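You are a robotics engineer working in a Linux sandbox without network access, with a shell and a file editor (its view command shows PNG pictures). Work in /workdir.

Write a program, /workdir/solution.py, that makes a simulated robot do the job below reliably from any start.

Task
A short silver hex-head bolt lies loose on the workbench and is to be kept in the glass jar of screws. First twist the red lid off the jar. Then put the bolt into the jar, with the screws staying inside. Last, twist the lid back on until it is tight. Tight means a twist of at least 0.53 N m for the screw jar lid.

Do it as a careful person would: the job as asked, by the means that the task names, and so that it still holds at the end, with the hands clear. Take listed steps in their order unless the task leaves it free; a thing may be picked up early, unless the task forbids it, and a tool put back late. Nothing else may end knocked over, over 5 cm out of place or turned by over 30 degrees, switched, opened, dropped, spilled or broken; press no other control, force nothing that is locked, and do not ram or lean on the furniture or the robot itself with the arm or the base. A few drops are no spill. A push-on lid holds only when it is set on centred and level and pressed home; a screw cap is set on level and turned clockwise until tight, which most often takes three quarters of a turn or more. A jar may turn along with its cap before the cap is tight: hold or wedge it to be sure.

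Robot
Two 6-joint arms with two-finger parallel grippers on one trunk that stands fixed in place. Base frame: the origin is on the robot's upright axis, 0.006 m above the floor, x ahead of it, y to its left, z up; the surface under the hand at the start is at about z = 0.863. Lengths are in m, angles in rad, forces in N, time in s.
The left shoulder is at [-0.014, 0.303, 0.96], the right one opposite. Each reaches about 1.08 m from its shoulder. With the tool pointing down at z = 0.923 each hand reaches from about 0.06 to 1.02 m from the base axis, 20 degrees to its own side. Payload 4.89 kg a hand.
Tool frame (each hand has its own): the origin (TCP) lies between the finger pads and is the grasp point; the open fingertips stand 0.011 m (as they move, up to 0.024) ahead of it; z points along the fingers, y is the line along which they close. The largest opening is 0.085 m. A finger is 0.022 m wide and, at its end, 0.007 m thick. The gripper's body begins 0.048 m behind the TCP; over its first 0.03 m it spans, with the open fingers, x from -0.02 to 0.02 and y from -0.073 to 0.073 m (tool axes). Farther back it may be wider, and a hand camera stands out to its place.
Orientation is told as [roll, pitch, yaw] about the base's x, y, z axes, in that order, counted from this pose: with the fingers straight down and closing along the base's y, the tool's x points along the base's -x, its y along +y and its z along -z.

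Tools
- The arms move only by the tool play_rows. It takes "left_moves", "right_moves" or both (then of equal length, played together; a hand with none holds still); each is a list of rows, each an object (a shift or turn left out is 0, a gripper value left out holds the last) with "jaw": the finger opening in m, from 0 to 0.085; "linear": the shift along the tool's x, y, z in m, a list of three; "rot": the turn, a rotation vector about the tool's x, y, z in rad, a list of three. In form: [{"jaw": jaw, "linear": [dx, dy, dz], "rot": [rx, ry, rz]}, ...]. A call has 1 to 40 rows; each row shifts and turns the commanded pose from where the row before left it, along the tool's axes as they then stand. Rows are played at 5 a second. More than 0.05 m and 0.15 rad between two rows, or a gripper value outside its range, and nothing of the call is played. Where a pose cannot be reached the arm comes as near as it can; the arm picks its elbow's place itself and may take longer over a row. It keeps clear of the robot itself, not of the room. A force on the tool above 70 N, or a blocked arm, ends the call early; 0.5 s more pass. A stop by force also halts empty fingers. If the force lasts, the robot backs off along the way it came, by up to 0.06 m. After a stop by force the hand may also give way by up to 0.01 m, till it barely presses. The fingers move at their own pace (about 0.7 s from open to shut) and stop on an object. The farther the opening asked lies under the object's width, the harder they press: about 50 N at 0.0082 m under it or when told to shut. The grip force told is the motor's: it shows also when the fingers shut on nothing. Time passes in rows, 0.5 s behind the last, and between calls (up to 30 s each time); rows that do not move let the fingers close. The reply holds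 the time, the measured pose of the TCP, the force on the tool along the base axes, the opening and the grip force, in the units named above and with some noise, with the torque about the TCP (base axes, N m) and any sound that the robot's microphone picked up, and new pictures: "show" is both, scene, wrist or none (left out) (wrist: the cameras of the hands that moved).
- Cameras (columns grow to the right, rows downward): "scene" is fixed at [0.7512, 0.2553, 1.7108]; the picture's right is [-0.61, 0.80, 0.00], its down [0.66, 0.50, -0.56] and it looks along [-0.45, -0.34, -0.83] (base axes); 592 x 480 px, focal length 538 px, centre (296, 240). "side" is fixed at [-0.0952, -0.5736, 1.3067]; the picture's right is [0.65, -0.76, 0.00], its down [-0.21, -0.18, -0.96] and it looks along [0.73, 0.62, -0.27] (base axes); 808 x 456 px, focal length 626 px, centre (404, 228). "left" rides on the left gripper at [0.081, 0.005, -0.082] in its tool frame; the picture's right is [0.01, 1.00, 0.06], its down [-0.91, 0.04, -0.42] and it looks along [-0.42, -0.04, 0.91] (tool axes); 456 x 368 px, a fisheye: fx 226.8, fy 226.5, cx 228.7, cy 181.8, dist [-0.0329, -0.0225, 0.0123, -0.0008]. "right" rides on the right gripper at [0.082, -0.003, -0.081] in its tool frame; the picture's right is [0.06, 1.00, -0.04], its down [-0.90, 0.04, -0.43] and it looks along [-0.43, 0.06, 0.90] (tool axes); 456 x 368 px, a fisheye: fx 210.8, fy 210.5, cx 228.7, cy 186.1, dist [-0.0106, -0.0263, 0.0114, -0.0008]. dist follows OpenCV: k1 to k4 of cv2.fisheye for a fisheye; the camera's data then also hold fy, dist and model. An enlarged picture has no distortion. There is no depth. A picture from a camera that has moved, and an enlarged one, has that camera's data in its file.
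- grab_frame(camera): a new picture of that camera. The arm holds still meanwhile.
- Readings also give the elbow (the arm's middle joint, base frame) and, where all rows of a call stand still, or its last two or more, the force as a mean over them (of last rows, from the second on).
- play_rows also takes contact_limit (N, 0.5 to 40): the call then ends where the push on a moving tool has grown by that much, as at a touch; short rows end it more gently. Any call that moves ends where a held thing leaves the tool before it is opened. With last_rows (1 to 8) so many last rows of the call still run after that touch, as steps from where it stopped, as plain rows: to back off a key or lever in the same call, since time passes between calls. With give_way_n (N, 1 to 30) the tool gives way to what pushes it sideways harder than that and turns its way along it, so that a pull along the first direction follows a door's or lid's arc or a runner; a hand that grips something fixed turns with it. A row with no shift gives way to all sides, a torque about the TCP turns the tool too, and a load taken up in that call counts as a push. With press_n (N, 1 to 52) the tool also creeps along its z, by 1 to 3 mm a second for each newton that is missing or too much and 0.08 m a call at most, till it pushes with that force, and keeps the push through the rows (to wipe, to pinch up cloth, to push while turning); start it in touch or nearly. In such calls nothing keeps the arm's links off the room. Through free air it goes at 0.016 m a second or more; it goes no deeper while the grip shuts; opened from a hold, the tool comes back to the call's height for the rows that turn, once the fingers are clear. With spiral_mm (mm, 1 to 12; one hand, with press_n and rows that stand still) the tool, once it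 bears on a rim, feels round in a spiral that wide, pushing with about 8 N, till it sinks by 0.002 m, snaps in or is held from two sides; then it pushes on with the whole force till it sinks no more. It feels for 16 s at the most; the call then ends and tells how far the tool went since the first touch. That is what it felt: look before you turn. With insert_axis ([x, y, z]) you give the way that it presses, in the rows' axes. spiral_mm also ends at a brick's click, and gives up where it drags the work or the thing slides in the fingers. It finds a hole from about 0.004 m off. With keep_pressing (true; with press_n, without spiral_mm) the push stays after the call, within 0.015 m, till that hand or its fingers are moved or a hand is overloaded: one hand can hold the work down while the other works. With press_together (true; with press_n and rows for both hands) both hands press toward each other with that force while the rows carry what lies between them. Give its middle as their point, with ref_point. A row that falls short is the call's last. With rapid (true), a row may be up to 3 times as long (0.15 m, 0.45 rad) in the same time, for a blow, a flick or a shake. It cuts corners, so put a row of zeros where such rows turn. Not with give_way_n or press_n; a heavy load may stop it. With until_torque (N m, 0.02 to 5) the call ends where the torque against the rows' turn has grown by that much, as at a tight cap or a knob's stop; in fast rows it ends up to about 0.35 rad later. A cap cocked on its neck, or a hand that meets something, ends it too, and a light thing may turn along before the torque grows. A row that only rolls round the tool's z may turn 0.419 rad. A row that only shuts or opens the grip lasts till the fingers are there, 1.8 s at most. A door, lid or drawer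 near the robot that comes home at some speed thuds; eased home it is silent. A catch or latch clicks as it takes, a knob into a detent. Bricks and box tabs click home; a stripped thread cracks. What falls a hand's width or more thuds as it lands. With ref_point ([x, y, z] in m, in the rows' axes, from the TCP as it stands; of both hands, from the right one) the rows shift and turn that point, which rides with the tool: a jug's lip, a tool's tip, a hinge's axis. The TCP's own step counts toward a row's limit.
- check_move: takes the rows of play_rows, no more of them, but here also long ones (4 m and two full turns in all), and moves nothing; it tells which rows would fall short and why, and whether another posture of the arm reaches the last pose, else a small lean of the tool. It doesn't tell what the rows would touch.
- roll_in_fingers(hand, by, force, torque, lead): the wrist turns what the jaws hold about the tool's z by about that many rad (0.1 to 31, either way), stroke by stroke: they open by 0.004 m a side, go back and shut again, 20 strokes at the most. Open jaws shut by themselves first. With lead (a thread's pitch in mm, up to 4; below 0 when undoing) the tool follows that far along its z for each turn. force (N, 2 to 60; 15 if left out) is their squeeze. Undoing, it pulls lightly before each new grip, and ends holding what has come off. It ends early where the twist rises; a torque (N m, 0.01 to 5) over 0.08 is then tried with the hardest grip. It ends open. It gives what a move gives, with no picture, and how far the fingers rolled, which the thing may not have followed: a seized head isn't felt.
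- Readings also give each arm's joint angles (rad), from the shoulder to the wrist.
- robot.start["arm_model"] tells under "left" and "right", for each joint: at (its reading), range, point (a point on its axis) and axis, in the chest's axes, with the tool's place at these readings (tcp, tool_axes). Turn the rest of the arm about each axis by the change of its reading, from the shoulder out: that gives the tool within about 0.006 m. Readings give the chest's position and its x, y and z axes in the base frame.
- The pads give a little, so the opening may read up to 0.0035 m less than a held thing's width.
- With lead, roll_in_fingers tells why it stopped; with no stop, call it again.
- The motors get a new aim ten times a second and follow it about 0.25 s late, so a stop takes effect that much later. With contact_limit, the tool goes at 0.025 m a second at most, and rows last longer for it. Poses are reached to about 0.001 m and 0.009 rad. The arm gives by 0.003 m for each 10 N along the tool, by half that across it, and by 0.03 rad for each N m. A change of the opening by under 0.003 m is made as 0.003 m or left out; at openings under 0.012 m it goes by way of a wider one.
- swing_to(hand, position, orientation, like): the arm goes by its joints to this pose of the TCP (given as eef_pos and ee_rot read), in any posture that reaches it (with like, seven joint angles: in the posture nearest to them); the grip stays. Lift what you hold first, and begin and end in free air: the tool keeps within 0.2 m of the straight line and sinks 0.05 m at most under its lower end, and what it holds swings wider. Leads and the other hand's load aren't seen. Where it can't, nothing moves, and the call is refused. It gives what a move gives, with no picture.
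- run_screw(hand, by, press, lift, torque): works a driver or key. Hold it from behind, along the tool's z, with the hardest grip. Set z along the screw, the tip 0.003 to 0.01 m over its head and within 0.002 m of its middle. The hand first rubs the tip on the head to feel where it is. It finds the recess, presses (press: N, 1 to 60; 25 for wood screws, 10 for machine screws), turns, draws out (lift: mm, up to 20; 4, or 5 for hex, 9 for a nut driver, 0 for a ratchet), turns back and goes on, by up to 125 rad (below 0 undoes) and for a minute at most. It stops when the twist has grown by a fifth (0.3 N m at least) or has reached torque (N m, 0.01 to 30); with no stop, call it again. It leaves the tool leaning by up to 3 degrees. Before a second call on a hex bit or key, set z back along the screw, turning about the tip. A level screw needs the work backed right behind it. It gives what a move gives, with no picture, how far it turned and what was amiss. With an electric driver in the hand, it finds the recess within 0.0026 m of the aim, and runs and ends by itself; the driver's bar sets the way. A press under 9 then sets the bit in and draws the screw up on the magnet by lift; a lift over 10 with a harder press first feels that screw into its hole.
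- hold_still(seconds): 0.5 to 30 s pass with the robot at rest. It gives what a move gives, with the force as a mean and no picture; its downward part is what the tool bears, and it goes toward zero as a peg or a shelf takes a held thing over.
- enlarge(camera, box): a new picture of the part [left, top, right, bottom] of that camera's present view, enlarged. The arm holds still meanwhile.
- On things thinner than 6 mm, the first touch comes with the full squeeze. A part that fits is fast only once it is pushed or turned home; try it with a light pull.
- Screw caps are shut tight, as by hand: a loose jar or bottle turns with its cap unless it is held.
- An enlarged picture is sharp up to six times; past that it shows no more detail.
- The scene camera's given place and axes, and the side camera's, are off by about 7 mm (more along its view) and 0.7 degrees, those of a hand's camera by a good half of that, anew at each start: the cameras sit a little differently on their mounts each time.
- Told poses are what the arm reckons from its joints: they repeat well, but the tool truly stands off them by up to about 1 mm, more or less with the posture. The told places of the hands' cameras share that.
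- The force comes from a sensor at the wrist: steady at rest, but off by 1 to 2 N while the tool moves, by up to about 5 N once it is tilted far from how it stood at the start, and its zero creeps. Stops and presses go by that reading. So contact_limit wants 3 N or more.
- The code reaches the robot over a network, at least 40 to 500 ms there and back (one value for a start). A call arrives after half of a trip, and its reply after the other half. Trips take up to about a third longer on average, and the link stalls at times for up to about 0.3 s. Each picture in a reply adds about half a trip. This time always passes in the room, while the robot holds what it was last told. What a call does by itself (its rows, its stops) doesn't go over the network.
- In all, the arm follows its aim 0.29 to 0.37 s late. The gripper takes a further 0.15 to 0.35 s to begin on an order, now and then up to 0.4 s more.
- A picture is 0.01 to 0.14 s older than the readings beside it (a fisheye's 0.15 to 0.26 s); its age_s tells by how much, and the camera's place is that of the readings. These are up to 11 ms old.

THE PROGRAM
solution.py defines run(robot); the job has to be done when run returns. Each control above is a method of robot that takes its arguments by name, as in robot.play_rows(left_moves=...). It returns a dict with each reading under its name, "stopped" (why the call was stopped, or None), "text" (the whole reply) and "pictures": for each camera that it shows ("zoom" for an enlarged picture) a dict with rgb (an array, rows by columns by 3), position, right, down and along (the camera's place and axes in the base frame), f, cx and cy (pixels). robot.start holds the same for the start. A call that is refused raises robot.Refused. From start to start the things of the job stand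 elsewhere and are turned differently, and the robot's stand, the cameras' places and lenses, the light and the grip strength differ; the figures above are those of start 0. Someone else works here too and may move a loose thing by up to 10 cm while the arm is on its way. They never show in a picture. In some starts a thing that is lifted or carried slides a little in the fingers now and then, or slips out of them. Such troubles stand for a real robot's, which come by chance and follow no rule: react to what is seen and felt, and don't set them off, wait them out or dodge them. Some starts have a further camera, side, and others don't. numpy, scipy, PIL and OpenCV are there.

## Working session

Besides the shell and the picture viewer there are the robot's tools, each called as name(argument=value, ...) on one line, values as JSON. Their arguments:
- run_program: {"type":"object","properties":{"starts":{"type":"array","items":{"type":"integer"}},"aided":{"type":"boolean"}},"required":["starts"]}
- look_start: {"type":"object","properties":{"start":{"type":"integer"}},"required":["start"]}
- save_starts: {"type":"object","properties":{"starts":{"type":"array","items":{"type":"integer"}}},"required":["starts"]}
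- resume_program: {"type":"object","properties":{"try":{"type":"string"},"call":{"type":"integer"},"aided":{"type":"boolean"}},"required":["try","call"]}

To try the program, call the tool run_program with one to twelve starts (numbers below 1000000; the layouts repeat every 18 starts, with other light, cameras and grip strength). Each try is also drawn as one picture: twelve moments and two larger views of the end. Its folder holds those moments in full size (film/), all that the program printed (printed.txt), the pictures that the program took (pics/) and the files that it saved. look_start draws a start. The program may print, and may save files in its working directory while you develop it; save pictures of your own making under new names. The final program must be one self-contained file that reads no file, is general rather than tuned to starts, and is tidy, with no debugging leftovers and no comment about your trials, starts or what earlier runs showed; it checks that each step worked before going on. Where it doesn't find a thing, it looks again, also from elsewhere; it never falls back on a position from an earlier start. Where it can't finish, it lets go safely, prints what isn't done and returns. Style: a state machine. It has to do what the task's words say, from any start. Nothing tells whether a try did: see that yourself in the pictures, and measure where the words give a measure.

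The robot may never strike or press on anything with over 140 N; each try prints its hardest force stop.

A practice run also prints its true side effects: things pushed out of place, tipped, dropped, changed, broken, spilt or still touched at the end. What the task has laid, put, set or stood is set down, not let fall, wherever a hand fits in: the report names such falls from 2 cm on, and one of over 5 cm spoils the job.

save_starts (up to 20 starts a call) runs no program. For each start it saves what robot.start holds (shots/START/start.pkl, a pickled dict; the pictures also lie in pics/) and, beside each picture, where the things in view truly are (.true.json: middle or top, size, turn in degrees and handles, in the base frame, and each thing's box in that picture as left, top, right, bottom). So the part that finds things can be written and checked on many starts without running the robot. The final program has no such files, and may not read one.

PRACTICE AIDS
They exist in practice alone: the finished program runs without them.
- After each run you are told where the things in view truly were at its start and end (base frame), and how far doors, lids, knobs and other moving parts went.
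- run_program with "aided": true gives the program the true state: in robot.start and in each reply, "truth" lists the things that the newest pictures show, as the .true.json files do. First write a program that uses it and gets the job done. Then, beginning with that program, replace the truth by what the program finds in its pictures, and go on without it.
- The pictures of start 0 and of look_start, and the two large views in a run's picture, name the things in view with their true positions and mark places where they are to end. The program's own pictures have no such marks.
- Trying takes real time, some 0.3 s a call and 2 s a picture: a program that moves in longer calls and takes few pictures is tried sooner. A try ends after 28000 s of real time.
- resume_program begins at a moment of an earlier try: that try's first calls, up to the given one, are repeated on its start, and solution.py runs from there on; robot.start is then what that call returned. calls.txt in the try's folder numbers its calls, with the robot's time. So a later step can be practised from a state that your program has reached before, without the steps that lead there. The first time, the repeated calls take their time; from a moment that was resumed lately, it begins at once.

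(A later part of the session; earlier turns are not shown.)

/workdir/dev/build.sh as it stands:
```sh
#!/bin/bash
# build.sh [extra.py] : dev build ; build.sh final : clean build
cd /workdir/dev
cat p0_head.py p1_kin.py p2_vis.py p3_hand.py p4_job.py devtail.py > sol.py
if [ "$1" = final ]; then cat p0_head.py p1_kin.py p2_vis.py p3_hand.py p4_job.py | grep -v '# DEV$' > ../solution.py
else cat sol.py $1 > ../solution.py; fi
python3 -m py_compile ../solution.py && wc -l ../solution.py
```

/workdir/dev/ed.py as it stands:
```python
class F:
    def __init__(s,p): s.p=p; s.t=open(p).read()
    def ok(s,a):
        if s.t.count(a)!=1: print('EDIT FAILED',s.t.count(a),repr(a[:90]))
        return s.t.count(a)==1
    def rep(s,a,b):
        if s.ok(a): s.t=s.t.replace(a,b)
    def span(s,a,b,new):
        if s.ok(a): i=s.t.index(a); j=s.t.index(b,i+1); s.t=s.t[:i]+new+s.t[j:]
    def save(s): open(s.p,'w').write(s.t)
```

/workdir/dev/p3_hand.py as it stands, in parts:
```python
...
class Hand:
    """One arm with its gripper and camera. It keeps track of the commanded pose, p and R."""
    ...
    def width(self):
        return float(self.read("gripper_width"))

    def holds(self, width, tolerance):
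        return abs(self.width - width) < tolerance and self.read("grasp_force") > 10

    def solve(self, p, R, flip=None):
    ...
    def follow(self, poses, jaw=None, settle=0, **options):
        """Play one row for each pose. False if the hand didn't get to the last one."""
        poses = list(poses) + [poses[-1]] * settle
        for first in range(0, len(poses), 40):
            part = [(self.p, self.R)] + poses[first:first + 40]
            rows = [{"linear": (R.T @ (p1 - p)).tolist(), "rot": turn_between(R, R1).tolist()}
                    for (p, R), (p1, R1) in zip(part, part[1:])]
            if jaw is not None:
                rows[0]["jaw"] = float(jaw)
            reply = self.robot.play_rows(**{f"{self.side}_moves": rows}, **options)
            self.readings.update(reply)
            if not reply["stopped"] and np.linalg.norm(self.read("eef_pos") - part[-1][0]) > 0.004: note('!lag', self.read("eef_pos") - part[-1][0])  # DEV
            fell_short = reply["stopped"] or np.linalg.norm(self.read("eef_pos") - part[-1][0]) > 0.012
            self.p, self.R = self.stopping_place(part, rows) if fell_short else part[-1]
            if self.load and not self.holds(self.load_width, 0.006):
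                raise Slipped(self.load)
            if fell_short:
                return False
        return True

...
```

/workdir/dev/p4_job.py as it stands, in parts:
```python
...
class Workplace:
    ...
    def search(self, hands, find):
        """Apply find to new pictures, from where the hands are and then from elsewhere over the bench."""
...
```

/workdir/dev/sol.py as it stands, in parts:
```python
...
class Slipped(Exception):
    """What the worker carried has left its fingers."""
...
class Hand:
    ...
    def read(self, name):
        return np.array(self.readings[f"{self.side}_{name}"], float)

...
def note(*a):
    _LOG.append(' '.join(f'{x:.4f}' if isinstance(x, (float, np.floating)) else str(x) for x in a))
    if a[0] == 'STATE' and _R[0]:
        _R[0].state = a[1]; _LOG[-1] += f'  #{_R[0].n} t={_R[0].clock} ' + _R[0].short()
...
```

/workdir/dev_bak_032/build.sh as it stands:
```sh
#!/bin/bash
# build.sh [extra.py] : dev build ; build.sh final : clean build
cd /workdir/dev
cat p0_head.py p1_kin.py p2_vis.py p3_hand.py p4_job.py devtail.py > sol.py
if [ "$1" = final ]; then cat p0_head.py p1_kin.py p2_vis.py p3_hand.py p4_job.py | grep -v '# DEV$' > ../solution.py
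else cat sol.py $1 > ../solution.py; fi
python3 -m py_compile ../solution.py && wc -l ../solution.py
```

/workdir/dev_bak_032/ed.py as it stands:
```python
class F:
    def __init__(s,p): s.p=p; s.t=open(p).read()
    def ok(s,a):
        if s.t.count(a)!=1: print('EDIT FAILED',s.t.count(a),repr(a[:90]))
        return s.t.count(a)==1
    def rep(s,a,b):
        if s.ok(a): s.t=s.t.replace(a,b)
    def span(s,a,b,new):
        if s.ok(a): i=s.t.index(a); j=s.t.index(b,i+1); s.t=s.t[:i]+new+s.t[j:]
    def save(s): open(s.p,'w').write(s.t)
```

```bash
cd /workdir && grep STATE runs/041_start24/log.txt | awk '{printf "%s ", $2}'; echo; grep -c '!EXTRA' runs/041_start24/log.txt; ./lg 41 24 v | sed -n '/STATE turn_lid/,/STATE look/p' | sed -E 's/ bolt\[[^]]*\][^ ]* / /; s/J\[[^]]*\][^ ]* //' | cut -c1-200 | head -24
```

```text
survey seek_lid look_into_jar take_lid take_lid park_lid look_into_jar hold_jar look_into_jar take_lid recover seek_lid look_into_jar take_lid park_lid look_into_jar take_lid turn_lid_over look_into_jar take_lid look_into_jar seat_lid tighten finish end 
1
STATE turn_lid_over  #103 t=391.3  lid[.487,.144,.883]y-50t180
  .104 395.3 l n13 [.4941,.1437,.9372] q6 .157 w.0763 g.0 f[.4,-.7,1.6] tz-.06  lid[.487,.144,.883]y-50t180
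  .105 396.7 l n3 [.4936,.1444,.938] q6 .164 w.0763 g.0 f[.3,-1.0,1.9] tz-.1  lid[.487,.144,.883]y-50t180
  .106 399.7 l n11 [.4929,.1444,.8974] q6 .164 w.0763 g.2 f[.0,-1.0,1.8] tz-.11  lid[.487,.144,.883]y-50t180
  .107 400.9 l n2 [.4929,.1444,.8976] q6 .164 w.0763 g.0 f[.2,-.9,1.8] tz-.1  lid[.487,.144,.883]y-50t180
  .108 402.9 l n3 [.493,.1444,.8977] q6 .164 w.0605 g44.1 f[.1,-.9,2.5] tz-.09  lid[.487,.144,.884]y-50t180
  .109 404.3 l n3 [.4929,.1443,.9267] q6 .164 w.0605 g44.4 f[.3,-1.0,1.3] tz-.09  lid[.487,.144,.913]y-50t180
  .110 407.7 l n13 [.4734,.1449,.9355] q6 .351 w.0605 g44.9 f[-.5,-.4,-2.0] tz.05  lid[.487,.145,.931]y-90t90
  .111 412.3 l n21 [.4737,.1447,.9116] q6 .351 w.0605 g44.3 f[-.6,-.3,-1.1] tz.01 TOUCH20  lid[.487,.145,.907]y-90t90
  .112 414.1 l n3 [.4737,.1447,.9116] q6 .351 w.0759 g.0 f[-.7,-.3,-1.3] tz.03  lid[.487,.147,.907]y-90t90
  .113 417.5 l n13 [.5019,.1444,.9116] q6 .159 w.0759 g.1 f[.2,-.8,1.8] tz-.08  lid[.487,.147,.907]y-90t90
  .114 419.5 l n3 [.5019,.1444,.9115] q6 .159 w.0612 g49.5 f[.1,-1.0,1.7] tz-.11  lid[.487,.144,.907]y-88t90
  .115 420.9 l n3 [.5022,.1449,.9415] q6 .159 w.0612 g43.7 f[.2,-1.0,1.3] tz-.13  lid[.487,.144,.937]y-88t90
  .116 424.3 l n13 [.4829,.1448,.9229] q6 .342 w.0612 g50.3 f[-.5,-.6,-1.5] tz.07  lid[.487,.144,.908]y-138t2
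  .117 428.9 l n21 [.483,.145,.8991] q6 .34 w.0612 g49.7 f[-.7,-.7,-1.2] tz.07 TOUCH20  lid[.487,.145,.884]y-138t2
  .118 430.8 l n3 [.483,.145,.8991] q6 .34 w.0759 g.1 f[-.8,-.2,-1.4] tz.04  lid[.487,.145,.883]y-138t0
  .119 432.1 l n3 [.483,.145,.8991] q6 .34 w.0759 g.1 f[-.6,-.3,-1.3] tz.06  lid[.487,.145,.883]y-138t0
  .120 433.5 l n3 [.4829,.1449,.9389] q6 .34 w.0759 g.1 f[-.5,-.2,-1.8] tz.02  lid[.487,.145,.883]y-138t0
STATE look_into_jar  #120 t=433.5  lid[.487,.145,.883]y-138t0
```

```bash
cd /workdir && ./lg 41 24 v | grep -B13 -A3 'STATE recover' | sed -E 's/ bolt\[[^]]*\][^ ]* / /; s/J\[[^]]*\][^ ]* //' | cut -c1-220
```

```text
  .56 320.1 r n3 [.5861,.003,.9346] q6 .003 w.07 g51.9 f[.3,2.9,-3.0] tz-.4  lid[.488,.079,.884]y64t180
STATE look_into_jar  #56 t=320.1  lid[.488,.079,.884]y64t180
  .57 323.3 l n12 [.6321,.0695,1.0802] q6 1.396 w.0759 g.0 f[-.3,-.4,.4] tz-.02  lid[.488,.079,.884]y64t180
measured fit_circle [.5877 .0038 .9606]
STATE take_lid  #59 t=323.3  lid[.488,.079,.884]y64t180
  .60 326.0 l n6 [.5326,.146,1.0105] q6 1.325 w.0759 g.0 f[.2,-.8,.5] tz.01  lid[.488,.079,.884]y64t180
measured fit_circle [.4887 .0801 .8906]
rim .6546
  .63 331.5 l n20 [.4886,.0805,.9405] q6 -.799 w.0759 g.1 f[-.5,-.4,.5] tz.02  lid[.488,.079,.884]y64t180
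  .64 334.5 l n11 [.4887,.0805,.9006] q6 -.798 w.0759 g.0 f[.0,-.4,.3] tz.02  lid[.488,.079,.884]y64t180
  .65 336.3 l n3 [.4887,.0805,.9005] q6 -.799 w.0607 g49.4 f[-.4,-.7,1.5] tz.02  lid[.488,.08,.884]y64t180
inhand [-.0023  .0005  .0124  .0167] .8448
  .68 338.2 l n3 [.4855,.0828,.9251] q6 -.799 w.0607 g.4 f[-.1,-.6,.4] tz-.02  lid[.485,.082,.908]y64t180
STATE recover  #68 t=338.2  lid[.485,.082,.908]y64t180
  .69 341.0 l n10 [.4855,.0829,.9853] q6 -.799 w.0607 g48.9 f[.0,-.4,.2] tz-.01  lid[.485,.082,.968]y64t180
  .70 342.4 l n3 [.4855,.0829,.9853] q6 -.799 w.0607 g49.0 f[-.1,-.2,.1] tz-.01  lid[.485,.082,.968]y64t180
STATE seek_lid  #70 t=342.4  lid[.485,.082,.968]y64t180
```

```bash
cd /workdir && python3 - <<'E'
import glob,re
for f in sorted(glob.glob('runs/0[1234]*/log.txt')):
    L=[l for l in open(f).read().split('\n') if '!EXTRA' not in l]
    for i,l in enumerate(L):
        if l.startswith('STATE recover'):
            j=i-1
            while not L[j].startswith('STATE'): j-=1
            if any('FAULT' in x for x in L[j:i]): continue
            g=lambda x:(re.search(r' (w[\d.]+ g[\d.]+)',x) or [0,'?'])[1]+(' LEFT' if 'left the tool' in x else '')
            print(f[5:-8],L[j].split()[1],'|',g(L[i-1]),'|',g(L[i+1]),'|',g(L[i+2]))
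E
```

```text
011_start11 insert_bolt | w0.0 g62.2 LEFT | w0.0 g61.8 | ?
011_start2 insert_bolt | w0.0 g69.2 LEFT | w0.0 g68.8 | ?
014_start22 insert_bolt | w0.0 g49.2 LEFT | w0.0 g49.6 | w0.026 g0.1
014_start22 insert_bolt | w0.0 g48.9 LEFT | w0.0 g48.5 | w0.026 g0.1
014_start22 insert_bolt | w0.0 g49.2 LEFT | w0.0 g48.8 | w0.026 g0.0
018_start30 stand_bolt | w0.0 g38.5 LEFT | w0.0 g38.4 | w0.026 g0.0
018_start30 insert_bolt | w0.0 g37.9 LEFT | w0.0 g38.6 | w0.026 g0.0
018_start30 stand_bolt | w0.0 g38.6 LEFT | w0.0 g38.4 | w0.026 g0.0
018_start30 stand_bolt | w0.0 g38.6 LEFT | w0.0 g38.9 | w0.026 g0.0
018_start30 insert_bolt | w0.0 g38.8 LEFT | w0.0 g38.3 | w0.026 g0.1
018_start53 stand_bolt | w0.0 g29.5 LEFT | w0.0 g29.3 | w0.026 g0.1
018_start53 stand_bolt | w0.0 g30.2 LEFT | w0.0 g29.5 | w0.026 g0.1
024_start27 take_bolt | w0.0 g60.2 LEFT | w0.0 g66.4 | w0.0259 g0.0
024_start27 insert_bolt | w0.0 g61.0 LEFT | w0.0 g66.7 | w0.0259 g0.0
024_start27 insert_bolt | w0.0 g60.0 LEFT | w0.0 g66.3 | w0.0259 g0.0
025_start111 insert_bolt | w0.0 g66.9 LEFT | w0.0 g67.1 | w0.0259 g0.4
030_start121 insert_bolt | w0.0 g34.0 LEFT | w0.0 g34.0 | w0.026 g0.1
032_start108 park_lid | w0.0504 g0.1 LEFT | w0.0504 g0.0 | w0.0264 g0.1
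032_start121 insert_bolt | w0.0 g34.7 LEFT | w0.0 g34.6 | w0.026 g0.1
032_start131 relay_bolt | w0.0 g67.0 LEFT | w0.0 g66.9 | w0.026 g0.1
032_start131 take_bolt | w0.0 g60.8 LEFT | w0.0 g67.4 | w0.026 g0.1
034_start1017 insert_bolt | w0.0 g62.2 LEFT | w0.0 g62.7 | w0.0261 g0.3
041_start24 take_lid | w0.0607 g0.4 | w0.0607 g48.9 | w0.0607 g49.0
```

```bash
cd /workdir/dev && cat > edit.py <<'E'
from ed import F
f=F('p3_hand.py')
f.rep('''        return abs(self.width - width) < tolerance and self.read("grasp_force") > 10
''','''        """Whether the shut fingers are kept apart by something of that width."""
        return abs(self.width - width) < tolerance
''')
f.rep('''            if self.load and not self.holds(self.load_width, 0.006):''','''            if self.load and ("left the tool" in str(reply["stopped"]) or not self.holds(self.load_width, 0.006)):''')
f.save()
E
python3 edit.py; cat > faults2.py <<'E'

class dev_job(Job):
    """Practice only: lets go of the lid at random moments."""
    def __init__(self, robot):
        super().__init__(robot)
        rng = np.random.default_rng(int(abs(robot.start['pictures']['scene']['position'][0]) * 1e6))
        job, plain, S = self, Hand.follow, dict(left=DROPS, due=int(rng.choice([rng.integers(3, 8), rng.integers(8, 70), rng.integers(8, 70)])))
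        def follow(hand, poses, jaw=None, settle=0, **o):
            poses = list(poses)
            if hand.load == 'lid' and S['left'] and hand.p[2] > job.bench + 0.045 and poses[-1][0][2] > job.bench + 0.045 and o.get('contact_limit') != 3.0:
                if S['due'] < len(poses):
                    k = max(S['due'], 1); S['left'] -= 1; S['due'] = int(rng.integers(2, 40))
                    plain(hand, poses[:k], **o)
                    note('!FAULT drop at', np.round(hand.p - job.jar, 3))
                    plain(hand, poses[k - 1:k + 3], jaw=hand.width + 0.008, settle=2, **o)
                    raise Slipped('lid')
                S['due'] -= len(poses)
            return plain(hand, poses, jaw=jaw, settle=settle, **o)
        Hand.follow = follow
DROPS = 2
E
./build.sh faults2.py; cat ../sm.py | head -30
```

```text
1659 ../solution.py
import sys,re,glob,ast,numpy as np
# one line per try: states, key numbers, oddities
AB=dict(survey='sv',measure_jar='mj',hold_jar='hj',unscrew='un',park_lid='pk',look_into_jar='lk',locate_bolt='lb',relay_bolt='RL',take_bolt='tb',insert_bolt='in',take_lid='tl',seat_lid='se',tighten='ti',finish='fi',end='',locate_lid='ll')
for r in sys.argv[1:]:
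  for d in sorted(glob.glob(f'/workdir/runs/{int(r):03d}_*'),key=lambda d:int(re.findall(r'start(\d+)',d)[0])):
    L=open(d+'/log.txt').read().split('\n')
    st=[AB.get(l.split()[1],l.split()[1].upper()) for l in L if l.startswith('STATE')]
    g=lambda k:[l.split(' ',1)[1] for l in L if l.startswith(k+' ')]
    tw=g('twist'); 
    # truth jumps while not in hand
    ev=[];prev={}
    for l in L:
        m=re.match(r'  \.(\d+) ',l)
        if not m: continue
        w=re.search(r' w([\d.]+) g([\d.]+)',l)
        for n,c,y,t in re.findall(r'(jar|bolt|lid)(\[[^]]*\])y(-?\d+)t(\d+)',l):
            c=np.array(ast.literal_eval(c))
            if n in prev and np.linalg.norm(c[:2]-prev[n][:2])>.012 and abs(c[2]-prev[n][2])<.002: ev.append(f'{n}MOVED{np.linalg.norm(c-prev[n]):.2f}@{m.group(1)}')
            prev[n]=c
    print(d.split('_')[-1][5:],' '.join(st),'tw',[' '.join(y[:4] for y in x.split()[:3]) for x in tw],'seat',[round(float(x)*1000,1) for x in g('seat')],'slid',[x for x in [np.round(np.array(x.strip('[]').split(),float)*1000).astype(int).tolist() for x in g('slid')] if max(map(abs,x[:3]))>1 or abs(x[3])>25],'add',[x[:4] for x in g('added')],*ev,*[re.sub(r'stopped in row|; the commanded.*','',l.strip())[:110] for l in L if '!' in l[:4]], 't',re.findall(r't=([\d.]+)',[l for l in L if l.startswith('STATE end')][0])[0], open(d+'/printed.txt').read().strip()[:70].replace('Done: the bolt is in the jar and the lid is tight.','OK'))
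```

run_program(starts=[144,145,147,149,152,153,154,156,157,159], aided=true)

```text
start 144: the program ran to its end; ended at 419 s after 184 calls; force stops 0; side effects: none; picture: runs/042_start144/film.png
truly, at the start (base frame, m): screw jar middle [0.507, -0.188, 0.912], turned -164.0 degrees; short hex bolt middle [0.499, 0.186, 0.871], turned 39.0 degrees; screw jar lid middle [0.507, -0.188, 0.957], turned -164.0 degrees; cordless screwdriver bit middle [0.73, -0.43, 1.028], turned to -0.0 degrees (shut 0.0, open 360.0); steel nail middle [0.666, 0.286, 0.926], slid to 0.0 (shut 0.0, open 0.021); cork sanding block middle [0.606, -0.359, 0.879], turned 10.0 degrees; pine block middle [0.646, -0.259, 0.883], turned -6.0 degrees; oak block middle [0.657, -0.169, 0.883], turned 2.0 degrees; beech block middle [0.646, -0.079, 0.883], turned 4.0 degrees; joiner mallet middle [0.791, 0.012, 0.891], turned 175.0 degrees; copper nail middle [0.666, 0.356, 0.926], slid to 0.0 (shut 0.0, open 0.021); nailing block middle [0.666, 0.321, 0.888], turned 90.0 degrees; cross-pein hammer middle [0.798, 0.156, 0.875], turned -177.0 degrees
truly, at the end (base frame, m): screw jar middle [0.506, -0.188, 0.912], turned -165.0 degrees; short hex bolt middle [0.515, -0.187, 0.894], turned 60.0 degrees; screw jar lid middle [0.506, -0.188, 0.957], turned 173.0 degrees; oak block middle [0.657, -0.169, 0.883], turned 2.0 degrees; pine block middle [0.646, -0.259, 0.883], turned -6.0 degrees; beech block middle [0.646, -0.079, 0.883], turned 4.0 degrees; cork sanding block middle [0.606, -0.359, 0.879], turned 10.0 degrees; cordless screwdriver bit middle [0.73, -0.43, 1.028], turned to -0.0 degrees (shut 0.0, open 360.0); joiner mallet middle [0.791,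 0.012, 0.891], turned 175.0 degrees; nailing block middle [0.666, 0.321, 0.888], turned 90.0 degrees
truly, parts that move: cordless screwdriver bit turns from 0 (shut) to 360 (open) degrees: -0 at the start, -0 to -0 on the way, -0 at the end; steel nail slides from 0 (shut) to 21 (open) mm: 0 at the start, 0 to 0 on the way, 0 at the end; copper nail slides from 0 (shut) to 21 (open) mm: 0 at the start, 0 to 0 on the way, 0 at the end; joiner bench bit drawer slides from 0 (shut) to 336 (open) mm: 0 at the start, 0 to 0 on the way, 0 at the end; joiner bench fixings drawer slides from 0 (shut) to 336 (open) mm: 0 at the start, 0 to 0 on the way, 0 at the end; cordless screwdriver trigger slides from 0 (shut) to 8 (open) mm: -0 at the start, -0 to -0 on the way, -0 at the end; joiner bench marking drawer slides from 0 (shut) to 336 (open) mm: 0 at the start, 0 to 0 on the way, 0 at the end; walnut peg slides from 0 (shut) to 21 (open) mm: 0 at the start, 0 to 0 on the way, 0 at the end
Done: the bolt is in the jar and the lid is tight.

start 145: the program ran to its end; ended at 362 s after 200 calls; force stops 0; side effects: none; picture: runs/042_start145/film.png
truly, at the start (base frame, m): screw jar middle [0.42, -0.247, 0.925], turned 34.0 degrees; short hex bolt middle [0.459, 0.03, 0.884], turned 51.0 degrees; cordless screwdriver bit middle [0.663, -0.482, 1.041], turned to -0.0 degrees (shut 0.0, open 360.0); screw jar lid middle [0.42, -0.247, 0.97], turned 34.0 degrees; wooden smoothing plane middle [0.588, -0.605, 0.931], turned 90.0 degrees; cork sanding block middle [0.546, -0.4, 0.892], turned 5.0 degrees; cordless drill bit middle [0.621, -0.751, 1.041], turned to 0.0 degrees (shut 0.0, open 360.0); pine block middle [0.595, -0.304,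 0.896], turned -11.0 degrees; moisture meter switch middle [0.511, -0.804, 0.915], turned to 0.0 degrees (shut 0.0, open 90.0); cordless screwdriver trigger middle [0.781, -0.565, 0.997], slid to -0.0 (shut 0.0, open 0.008); beech block middle [0.611, -0.125, 0.896], turned -1.0 degrees; cordless screwdriver middle [0.767, -0.555, 0.972], turned 145.0 degrees; moisture meter middle [0.552, -0.8, 0.889], turned 5.0 degrees
truly, at the end (base frame, m): screw jar middle [0.42, -0.247, 0.925], turned 35.0 degrees; short hex bolt middle [0.428, -0.243, 0.906], turned 60.0 degrees; screw jar lid middle [0.42, -0.247, 0.97], turned 16.0 degrees; oak block middle [0.603, -0.215, 0.896], turned -3.0 degrees; pine block middle [0.595, -0.304, 0.896], turned -11.0 degrees; cork sanding block middle [0.546, -0.4, 0.892], turned 5.0 degrees; beech block middle [0.611, -0.125, 0.896], turned -1.0 degrees; cordless screwdriver bit middle [0.663, -0.482, 1.041], turned to -0.0 degrees (shut 0.0, open 360.0); copper nail middle [0.669, 0.307, 0.939], slid to 0.0 (shut 0.0, open 0.021); steel nail middle [0.663, 0.237, 0.939], slid to 0.0 (shut 0.0, open 0.021); nailing block middle [0.666, 0.272, 0.901], turned 85.0 degrees
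truly, parts that move: cordless screwdriver bit turns from 0 (shut) to 360 (open) degrees: -0 at the start, -0 to -0 on the way, -0 at the end; cordless drill bit turns from 0 (shut) to 360 (open) degrees: 0 at the start, 0 to 0 on the way, 0 at the end; moisture meter switch turns from 0 (shut) to 90 (open) degrees: 0 at the start, 0 to 0 on the way, 0 at the end; cordless screwdriver trigger slides from 0 (shut) to 8 (open) mm: -0 at the start, -0 to -0 on the way, -0 at the end; copper nail slides from 0 (shut) to 21 (open) mm: 0 at the start, 0 to 0 on the way, 0 at the end; steel nail slides from 0 (shut) to 21 (open) mm: 0 at the start, 0 to 0 on the way, 0 at the end; joiner bench bit drawer slides from 0 (shut) to 336 (open) mm: 0 at the start, 0 to 0 on the way, 0 at the end; joiner bench fixings drawer slides from 0 (shut) to 336 (open) mm: 0 at the start, 0 to 0 on the way, 0 at the end
Done: the bolt is in the jar and the lid is tight.

start 147: the program ran to its end; ended at 279 s after 148 calls; force stops 0; side effects: none; picture: runs/042_start147/film.png
truly, at the start (base frame, m): screw jar middle [0.487, -0.042, 0.916], turned -4.0 degrees; short hex bolt middle [0.543, 0.345, 0.876], turned 102.0 degrees; screw jar lid middle [0.487, -0.042, 0.961], turned -4.0 degrees; pine block middle [0.742, -0.199, 0.887], turned -3.0 degrees; cork sanding block middle [0.707, -0.301, 0.883], turned 13.0 degrees; oak block middle [0.738, -0.109, 0.887], turned 4.0 degrees; cordless screwdriver bit middle [0.834, -0.366, 1.032], turned to -0.0 degrees (shut 0.0, open 360.0); beech block middle [0.733, -0.02, 0.887], turned 7.0 degrees
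truly, at the end (base frame, m): screw jar middle [0.488, -0.043, 0.916], turned -5.0 degrees; short hex bolt middle [0.492, -0.036, 0.894], turned 92.0 degrees; screw jar lid middle [0.488, -0.043, 0.961], turned 29.0 degrees; beech block middle [0.733, -0.02, 0.887], turned 7.0 degrees; oak block middle [0.738, -0.109, 0.887], turned 4.0 degrees; pine block middle [0.742, -0.199, 0.887], turned -3.0 degrees; cork sanding block middle [0.707, -0.301, 0.883], turned 13.0 degrees
truly, parts that move: cordless screwdriver bit turns from 0 (shut) to 360 (open) degrees: -0 at the start, -0 to -0 on the way, -0 at the end; steel nail slides from 0 (shut) to 21 (open) mm: 0 at the start, 0 to 0 on the way, 0 at the end; joiner bench bit drawer slides from 0 (shut) to 336 (open) mm: 0 at the start, 0 to 0 on the way, 0 at the end; joiner bench fixings drawer slides from 0 (shut) to 336 (open) mm: 0 at the start, 0 to 0 on the way, 0 at the end; copper nail slides from 0 (shut) to 21 (open) mm: 0 at the start, 0 to 0 on the way, 0 at the end; joiner bench marking drawer slides from 0 (shut) to 336 (open) mm: 0 at the start, 0 to 0 on the way, 0 at the end; zinc hinge screw head turns from 0 (shut) to 2880 (open) degrees: 0 at the start, 0 to 0 on the way, 0 at the end; zinc hinge screw slides from 0 (shut) to 16 (open) mm: 0 at the start, 0 to 0 on the way, 0 at the end
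Done: the bolt is in the jar and the lid is tight.

start 149: the program ran to its end; ended at 444 s after 189 calls; force stops 0; side effects: none; picture: runs/042_start149/film.png
truly, at the start (base frame, m): screw jar middle [0.529, 0.017, 0.917], turned -99.0 degrees; short hex bolt middle [0.534, 0.183, 0.876], turned -110.0 degrees; screw jar lid middle [0.529, 0.017, 0.962], turned -99.0 degrees; oak block middle [0.801, -0.249, 0.888], turned 1.0 degrees; beech block middle [0.801, -0.159, 0.888], turned 3.0 degrees; pine block middle [0.8, -0.339, 0.888], turned -6.0 degrees; steel nail middle [0.823, 0.206, 0.931], slid to 0.0 (shut 0.0, open 0.021)
truly, at the end (base frame, m): screw jar middle [0.53, 0.015, 0.917], turned -100.0 degrees; short hex bolt middle [0.528, 0.006, 0.897], turned -172.0 degrees; screw jar lid middle [0.53, 0.015, 0.962], turned -91.0 degrees; beech block middle [0.801, -0.159, 0.888], turned 3.0 degrees
truly, parts that move: steel nail slides from 0 (shut) to 21 (open) mm: 0 at the start, 0 to 0 on the way, 0 at the end; copper nail slides from 0 (shut) to 21 (open) mm: 0 at the start, 0 to 0 on the way, 0 at the end; joiner bench marking drawer slides from 0 (shut) to 336 (open) mm: 0 at the start, 0 to 0 on the way, 0 at the end; small knob drawer slides from 0 (shut) to 115 (open) mm: 0 at the start, 0 to 0 on the way, 0 at the end; walnut peg slides from 0 (shut) to 21 (open) mm: 0 at the start, 0 to 0 on the way, 0 at the end; zinc hinge screw head turns from 0 (shut) to 2880 (open) degrees: 0 at the start, 0 to 0 on the way, 0 at the end
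Done: the bolt is in the jar and the lid is tight.

start 152: the program ran to its end; ended at 380 s after 211 calls; force stops 0; side effects: none; picture: runs/042_start152/film.png
truly, at the start (base frame, m): screw jar middle [0.399, -0.143, 0.918], turned 90.0 degrees; short hex bolt middle [0.488, -0.045, 0.877], turned 70.0 degrees; cordless screwdriver bit middle [0.684, -0.433, 1.034], turned to -0.0 degrees (shut 0.0, open 360.0); screw jar lid middle [0.399, -0.143, 0.963], turned 90.0 degrees; cordless drill bit middle [0.658, -0.704, 1.034], turned to 0.0 degrees (shut 0.0, open 360.0); wooden smoothing plane middle [0.617, -0.56, 0.924], turned 94.0 degrees; cork sanding block middle [0.562, -0.359, 0.885], turned 9.0 degrees; beech block middle [0.61, -0.08, 0.889], turned 2.0 degrees; cordless screwdriver trigger middle [0.806, -0.508, 0.99], slid to -0.0 (shut 0.0, open 0.008); oak block middle [0.588, -0.168, 0.889], turned 2.0 degrees; cordless screwdriver middle [0.792, -0.5, 0.964], turned 149.0 degrees; pine block middle [0.592, -0.257, 0.889], turned 4.0 degrees; joiner mallet middle [0.757, 0.008, 0.896], turned 174.0 degrees
truly, at the end (base frame, m): screw jar middle [0.39, -0.143, 0.918], turned 85.0 degrees; short hex bolt middle [0.384, -0.137, 0.898], turned 90.0 degrees; screw jar lid middle [0.39, -0.143, 0.963], turned 118.0 degrees; oak block middle [0.588, -0.168, 0.889], turned 2.0 degrees; pine block middle [0.592, -0.257, 0.889], turned 4.0 degrees; beech block middle [0.61, -0.08, 0.889], turned 2.0 degrees; steel nail middle [0.639, 0.284, 0.931], slid to 0.0 (shut 0.0, open 0.021); cork sanding block middle [0.562, -0.359, 0.885], turned 9.0 degrees; nailing block middle [0.64, 0.319, 0.894], turned 89.0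 degrees
truly, parts that move: cordless screwdriver bit turns from 0 (shut) to 360 (open) degrees: -0 at the start, -0 to -0 on the way, -0 at the end; cordless drill bit turns from 0 (shut) to 360 (open) degrees: 0 at the start, 0 to 0 on the way, 0 at the end; cordless screwdriver trigger slides from 0 (shut) to 8 (open) mm: -0 at the start, -0 to -0 on the way, -0 at the end; steel nail slides from 0 (shut) to 21 (open) mm: 0 at the start, 0 to 0 on the way, 0 at the end; joiner bench bit drawer slides from 0 (shut) to 336 (open) mm: 0 at the start, 0 to 0 on the way, 0 at the end; joiner bench fixings drawer slides from 0 (shut) to 336 (open) mm: 0 at the start, 0 to 0 on the way, 0 at the end; walnut peg slides from 0 (shut) to 21 (open) mm: 0 at the start, 0 to 0 on the way, 0 at the end; joiner bench marking drawer slides from 0 (shut) to 336 (open) mm: 0 at the start, 0 to 0 on the way, 0 at the end
Done: the bolt is in the jar and the lid is tight.

start 153: the program ran to its end; ended at 531 s after 303 calls; force stops 0; side effects: screw jar/cap was dropped, not set down; picture: runs/042_start153/film.png
truly, at the start (base frame, m): screw jar middle [0.595, -0.142, 0.91], turned 152.0 degrees; short hex bolt middle [0.415, 0.299, 0.869], turned 176.0 degrees; screw jar lid middle [0.595, -0.142, 0.955], turned 152.0 degrees; steel nail middle [0.694, 0.382, 0.924], slid to 0.0 (shut 0.0, open 0.021); cork sanding block middle [0.703, -0.265, 0.877], turned 16.0 degrees; cordless screwdriver bit middle [0.833, -0.323, 1.026], turned to -0.0 degrees (shut 0.0, open 360.0); pine block middle [0.732, -0.162, 0.881], turned 1.0 degrees; copper nail middle [0.686, 0.452, 0.924], slid to 0.0 (shut 0.0, open 0.021); oak block middle [0.711,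 -0.07, 0.881], turned 9.0 degrees; nailing block middle [0.69, 0.417, 0.886], turned 96.0 degrees; joiner mallet middle [0.847, 0.123, 0.889], turned -179.0 degrees; beech block middle [0.713, 0.017, 0.881], turned 10.0 degrees; cross-pein hammer middle [0.839, 0.267, 0.873], turned -171.0 degrees
truly, at the end (base frame, m): screw jar middle [0.595, -0.142, 0.91], turned 153.0 degrees; short hex bolt middle [0.587, -0.147, 0.888], turned 163.0 degrees; screw jar lid middle [0.595, -0.142, 0.955], turned 0.0 degrees; pine block middle [0.732, -0.162, 0.881], turned 1.0 degrees; oak block middle [0.711, -0.07, 0.881], turned 9.0 degrees; cork sanding block middle [0.703, -0.265, 0.877], turned 16.0 degrees; beech block middle [0.713, 0.017, 0.881], turned 10.0 degrees; cordless screwdriver bit middle [0.833, -0.323, 1.026], turned to -0.0 degrees (shut 0.0, open 360.0); steel nail middle [0.694, 0.382, 0.924], slid to 0.0 (shut 0.0, open 0.021); copper nail middle [0.686, 0.452, 0.924], slid to 0.0 (shut 0.0, open 0.021); joiner mallet middle [0.847, 0.123, 0.889], turned -179.0 degrees; wooden smoothing plane middle [0.784, -0.458, 0.916], turned 101.0 degrees
truly, parts that move: steel nail slides from 0 (shut) to 21 (open) mm: 0 at the start, 0 to 0 on the way, 0 at the end; cordless screwdriver bit turns from 0 (shut) to 360 (open) degrees: -0 at the start, -0 to -0 on the way, -0 at the end; copper nail slides from 0 (shut) to 21 (open) mm: 0 at the start, 0 to 0 on the way, 0 at the end; joiner bench bit drawer slides from 0 (shut) to 336 (open) mm: 0 at the start, 0 to 0 on the way, 0 at the end; cordless screwdriver trigger slides from 0 (shut) to 8 (open) mm: -0 at the start, -0 to -0 on the way, -0 at the end; joiner bench marking drawer slides from 0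 (shut) to 336 (open) mm: 0 at the start, 0 to 0 on the way, 0 at the end
Done: the bolt is in the jar and the lid is tight.

start 154: the program ran to its end; ended at 265 s after 140 calls; force stops 0; side effects: none; picture: runs/042_start154/film.png
truly, at the start (base frame, m): screw jar middle [0.456, -0.045, 0.926], turned 46.0 degrees; short hex bolt middle [0.597, 0.288, 0.885], turned 163.0 degrees; screw jar lid middle [0.456, -0.045, 0.971], turned 46.0 degrees; nailing block middle [0.787, 0.368, 0.902], turned 87.0 degrees; joiner mallet middle [0.834, 0.061, 0.992], turned -8.0 degrees
truly, at the end (base frame, m): screw jar middle [0.456, -0.046, 0.926], turned 45.0 degrees; short hex bolt middle [0.461, -0.038, 0.905], turned 124.0 degrees; screw jar lid middle [0.456, -0.046, 0.971], turned 85.0 degrees; oak block middle [0.738, -0.12, 0.897], turned -2.0 degrees; pine block middle [0.733, -0.21, 0.897], turned -9.0 degrees; cork sanding block middle [0.687, -0.307, 0.893], turned 7.0 degrees
truly, parts that move: cordless screwdriver bit turns from 0 (shut) to 360 (open) degrees: -0 at the start, -0 to -0 on the way, -0 at the end; joiner bench bit drawer slides from 0 (shut) to 336 (open) mm: 0 at the start, 0 to 0 on the way, 0 at the end; joiner bench fixings drawer slides from 0 (shut) to 336 (open) mm: 0 at the start, 0 to 0 on the way, 0 at the end; joiner bench marking drawer slides from 0 (shut) to 336 (open) mm: 0 at the start, 0 to 0 on the way, 0 at the end
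Done: the bolt is in the jar and the lid is tight.

start 156: the program ran to its end; ended at 382 s after 202 calls; force stops 0; side effects: none; picture: runs/042_start156/film.png
truly, at the start (base frame, m): screw jar middle [0.484, -0.305, 0.911], turned 177.0 degrees; short hex bolt middle [0.592, 0.239, 0.87], turned -109.0 degrees; screw jar lid middle [0.484, -0.305, 0.956], turned 177.0 degrees; cork sanding block middle [0.675, -0.431, 0.878], turned 6.0 degrees; cordless screwdriver bit middle [0.794, -0.511, 1.027], turned to -0.0 degrees (shut 0.0, open 360.0)
truly, at the end (base frame, m): screw jar middle [0.483, -0.305, 0.911], turned 176.0 degrees; short hex bolt middle [0.475, -0.307, 0.89], turned -106.0 degrees; screw jar lid middle [0.483, -0.305, 0.956], turned -167.0 degrees; cork sanding block middle [0.675, -0.431, 0.878], turned 6.0 degrees; pine block middle [0.723, -0.334, 0.882], turned -10.0 degrees; oak block middle [0.729, -0.244, 0.882], turned -3.0 degrees; beech block middle [0.736, -0.155, 0.882], turned 0.0 degrees
truly, parts that move: cordless screwdriver bit turns from 0 (shut) to 360 (open) degrees: -0 at the start, -0 to -0 on the way, -0 at the end; joiner bench fixings drawer slides from 0 (shut) to 336 (open) mm: 0 at the start, 0 to 0 on the way, 0 at the end; joiner bench bit drawer slides from 0 (shut) to 336 (open) mm: 0 at the start, 0 to 0 on the way, 0 at the end; steel nail slides from 0 (shut) to 21 (open) mm: 0 at the start, 0 to 0 on the way, 0 at the end; joiner bench marking drawer slides from 0 (shut) to 336 (open) mm: 0 at the start, 0 to 0 on the way, 0 at the end; walnut peg slides from 0 (shut) to 21 (open) mm: 0 at the start, 0 to 0 on the way, 0 at the end; copper nail slides from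 0 (shut) to 21 (open) mm: 0 at the start, 0 to 0 on the way, 0 at the end
Done: the bolt is in the jar and the lid is tight.

start 157: the program ran to its end; ended at 291 s after 132 calls; force stops 0; side effects: none; picture: runs/042_start157/film.png
truly, at the start (base frame, m): screw jar middle [0.619, -0.341, 0.918], turned 129.0 degrees; short hex bolt middle [0.534, 0.265, 0.877], turned -81.0 degrees; screw jar lid middle [0.619, -0.341, 0.963], turned 129.0 degrees
truly, at the end (base frame, m): screw jar middle [0.619, -0.342, 0.918], turned 127.0 degrees; short hex bolt middle [0.623, -0.348, 0.898], turned -58.0 degrees; screw jar lid middle [0.619, -0.342, 0.963], turned -179.0 degrees; cork sanding block middle [0.76, -0.442, 0.885], turned 10.0 degrees; pine block middle [0.8, -0.342, 0.889], turned -6.0 degrees; oak block middle [0.8, -0.252, 0.889], turned 1.0 degrees; cordless screwdriver bit middle [0.883, -0.513, 1.034], turned to -0.0 degrees (shut 0.0, open 360.0); beech block middle [0.8, -0.162, 0.889], turned 4.0 degrees
truly, parts that move: cordless screwdriver bit turns from 0 (shut) to 360 (open) degrees: -0 at the start, -0 to -0 on the way, -0 at the end; joiner bench fixings drawer slides from 0 (shut) to 336 (open) mm: 0 at the start, 0 to 0 on the way, 0 at the end; joiner bench bit drawer slides from 0 (shut) to 336 (open) mm: 0 at the start, 0 to 0 on the way, 0 at the end; steel nail slides from 0 (shut) to 21 (open) mm: 0 at the start, 0 to 0 on the way, 0 at the end; copper nail slides from 0 (shut) to 21 (open) mm: 0 at the start, 0 to 0 on the way, 0 at the end; joiner bench marking drawer slides from 0 (shut) to 336 (open) mm: 0 at the start, 0 to 0 on the way, 0 at the end; walnut peg slides from 0 (shut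) to 21 (open) mm: 0 at the start, 0 to 0 on the way, 0 at the end
Done: the bolt is in the jar and the lid is tight.

start 159: the program ran to its end; ended at 458 s after 193 calls; force stops 0; side effects: none; picture: runs/042_start159/film.png
truly, at the start (base frame, m): screw jar middle [0.502, -0.105, 0.926], turned -56.0 degrees; short hex bolt middle [0.558, -0.004, 0.885], turned 56.0 degrees; screw jar lid middle [0.502, -0.105, 0.971], turned -56.0 degrees
truly, at the end (base frame, m): screw jar middle [0.502, -0.106, 0.926], turned -55.0 degrees; short hex bolt middle [0.503, -0.099, 0.906], turned 118.0 degrees; screw jar lid middle [0.502, -0.106, 0.971], turned -86.0 degrees; beech block middle [0.805, -0.171, 0.897], turned 4.0 degrees
truly, parts that move: steel nail slides from 0 (shut) to 21 (open) mm: 0 at the start, 0 to 0 on the way, 0 at the end; joiner bench bit drawer slides from 0 (shut) to 336 (open) mm: 0 at the start, 0 to 0 on the way, 0 at the end; joiner bench marking drawer slides from 0 (shut) to 336 (open) mm: 0 at the start, 0 to 0 on the way, 0 at the end; walnut peg slides from 0 (shut) to 21 (open) mm: 0 at the start, 0 to 0 on the way, 0 at the end; copper nail slides from 0 (shut) to 21 (open) mm: 0 at the start, 0 to 0 on the way, 0 at the end
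Done: the bolt is in the jar and the lid is tight.
```

```bash
cd /workdir && python3 sm.py 42 2>&1 | cut -c1-260 | head -80
```

```text
144 sv mj hj un RECOVER SEEK_LID un RECOVER SEEK_LID un pk lk lb RL lb tb in lk tl lk se ti fi  tw ['1.15 6 4.77'] seat [3.0] slid [[0, 0, -3, -5]] add ['0.91', '0.88'] !FAULT drop at [0.    0.    0.132] !FAULT drop at [0.    0.    0.111] t 417.8 OK
145 sv mj hj un pk RECOVER SEEK_LID un RECOVER SEEK_LID un pk RECOVER SEEK_LID lk lb tb in lk tl lk se ti fi  tw ['1.18 33 4.77'] seat [10.9, 10.9, 2.9] slid [[0, 0, -3, 10]] add ['0.85', '0.88'] !FAULT drop at [0.   0.   0.16] !FAULT drop at [0.    0.    0.11
147 sv mj hj un pk lk lb RL lb tb in lk tl lk se ti fi  tw ['1.12 6 4.78'] seat [0.4] slid [[0, 0, -2, -16]] add ['1.08', '1.07'] boltMOVED0.02@68 t 278.5 OK
149 sv mj hj un pk lk lb RL lb tb in lk tl lk RECOVER SEEK_LID lk tl lk se ti fi  tw ['1.15 26 4.78'] seat [2.7] slid [] add ['0.93', '0.92', '0.94'] boltMOVED0.03@66 !FAULT drop at [0.033 0.027 0.191] t 441.8 OK
152 sv mj hj un pk lk lb RL lb SEEK_BOLT lb RL lb tb in RECOVER lk lb RL lb tb in lk tl lk se ti fi  tw ['1.18 14 4.76'] seat [11.4, 3.2] slid [] add ['0.08', '0.85', '0.84'] boltMOVED0.09@62 boltMOVED0.06@84 !EXTRA #98 {}  3 (left hand): the held thing left t
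153 sv mj hj un pk RECOVER SEEK_LID lk lb RL lb tb in lk tl lk se RECOVER SEEK_LID lk tl pk lk tl TURN_LID_OVER lk tl pk lk tl TURN_LID_OVER lk tl TURN_LID_OVER lk tl TURN_LID_OVER lk tl lk se ti fi  tw ['1.09 6 5.03'] seat [3.3] slid [[0, 0, -3, -32]] add ['1
154 sv mj hj un pk lk lb tb in lk tl lk se ti fi  tw ['1.15 16 4.76'] seat [3.3] slid [] add ['0.80', '0.78'] t 265.0 OK
156 sv mj hj un RECOVER SEEK_LID un RECOVER SEEK_LID un pk lk lb RL lb tb in lk tl lk se ti fi  tw ['1.18 25 4.78'] seat [4.6] slid [] add ['1.02', '1.00'] jarMOVED0.05@30 lidMOVED0.05@30 boltMOVED0.06@104 jarMOVED0.05@187 boltMOVED0.05@187 lidMOVED0.05@187 !F
157 sv mj hj un pk lk lb tb in lk tl lk se ti fi  tw ['1.16 6 4.78'] seat [2.9] slid [] add ['1.14', '1.15'] jarMOVED0.15@30 lidMOVED0.15@30 jarMOVED0.15@117 lidMOVED0.15@117 t 290.5 OK
159 sv mj hj un RECOVER SEEK_LID un RECOVER SEEK_LID un pk lk lb RL lb RL lb tb in lk tl lk se ti fi  tw ['1.11 6 4.75'] seat [2.7] slid [] add ['0.69', '0.71'] boltMOVED0.06@93 boltMOVED0.07@113 !FAULT drop at [0.    0.    0.136] !FAULT drop at [0.    0.    0
```

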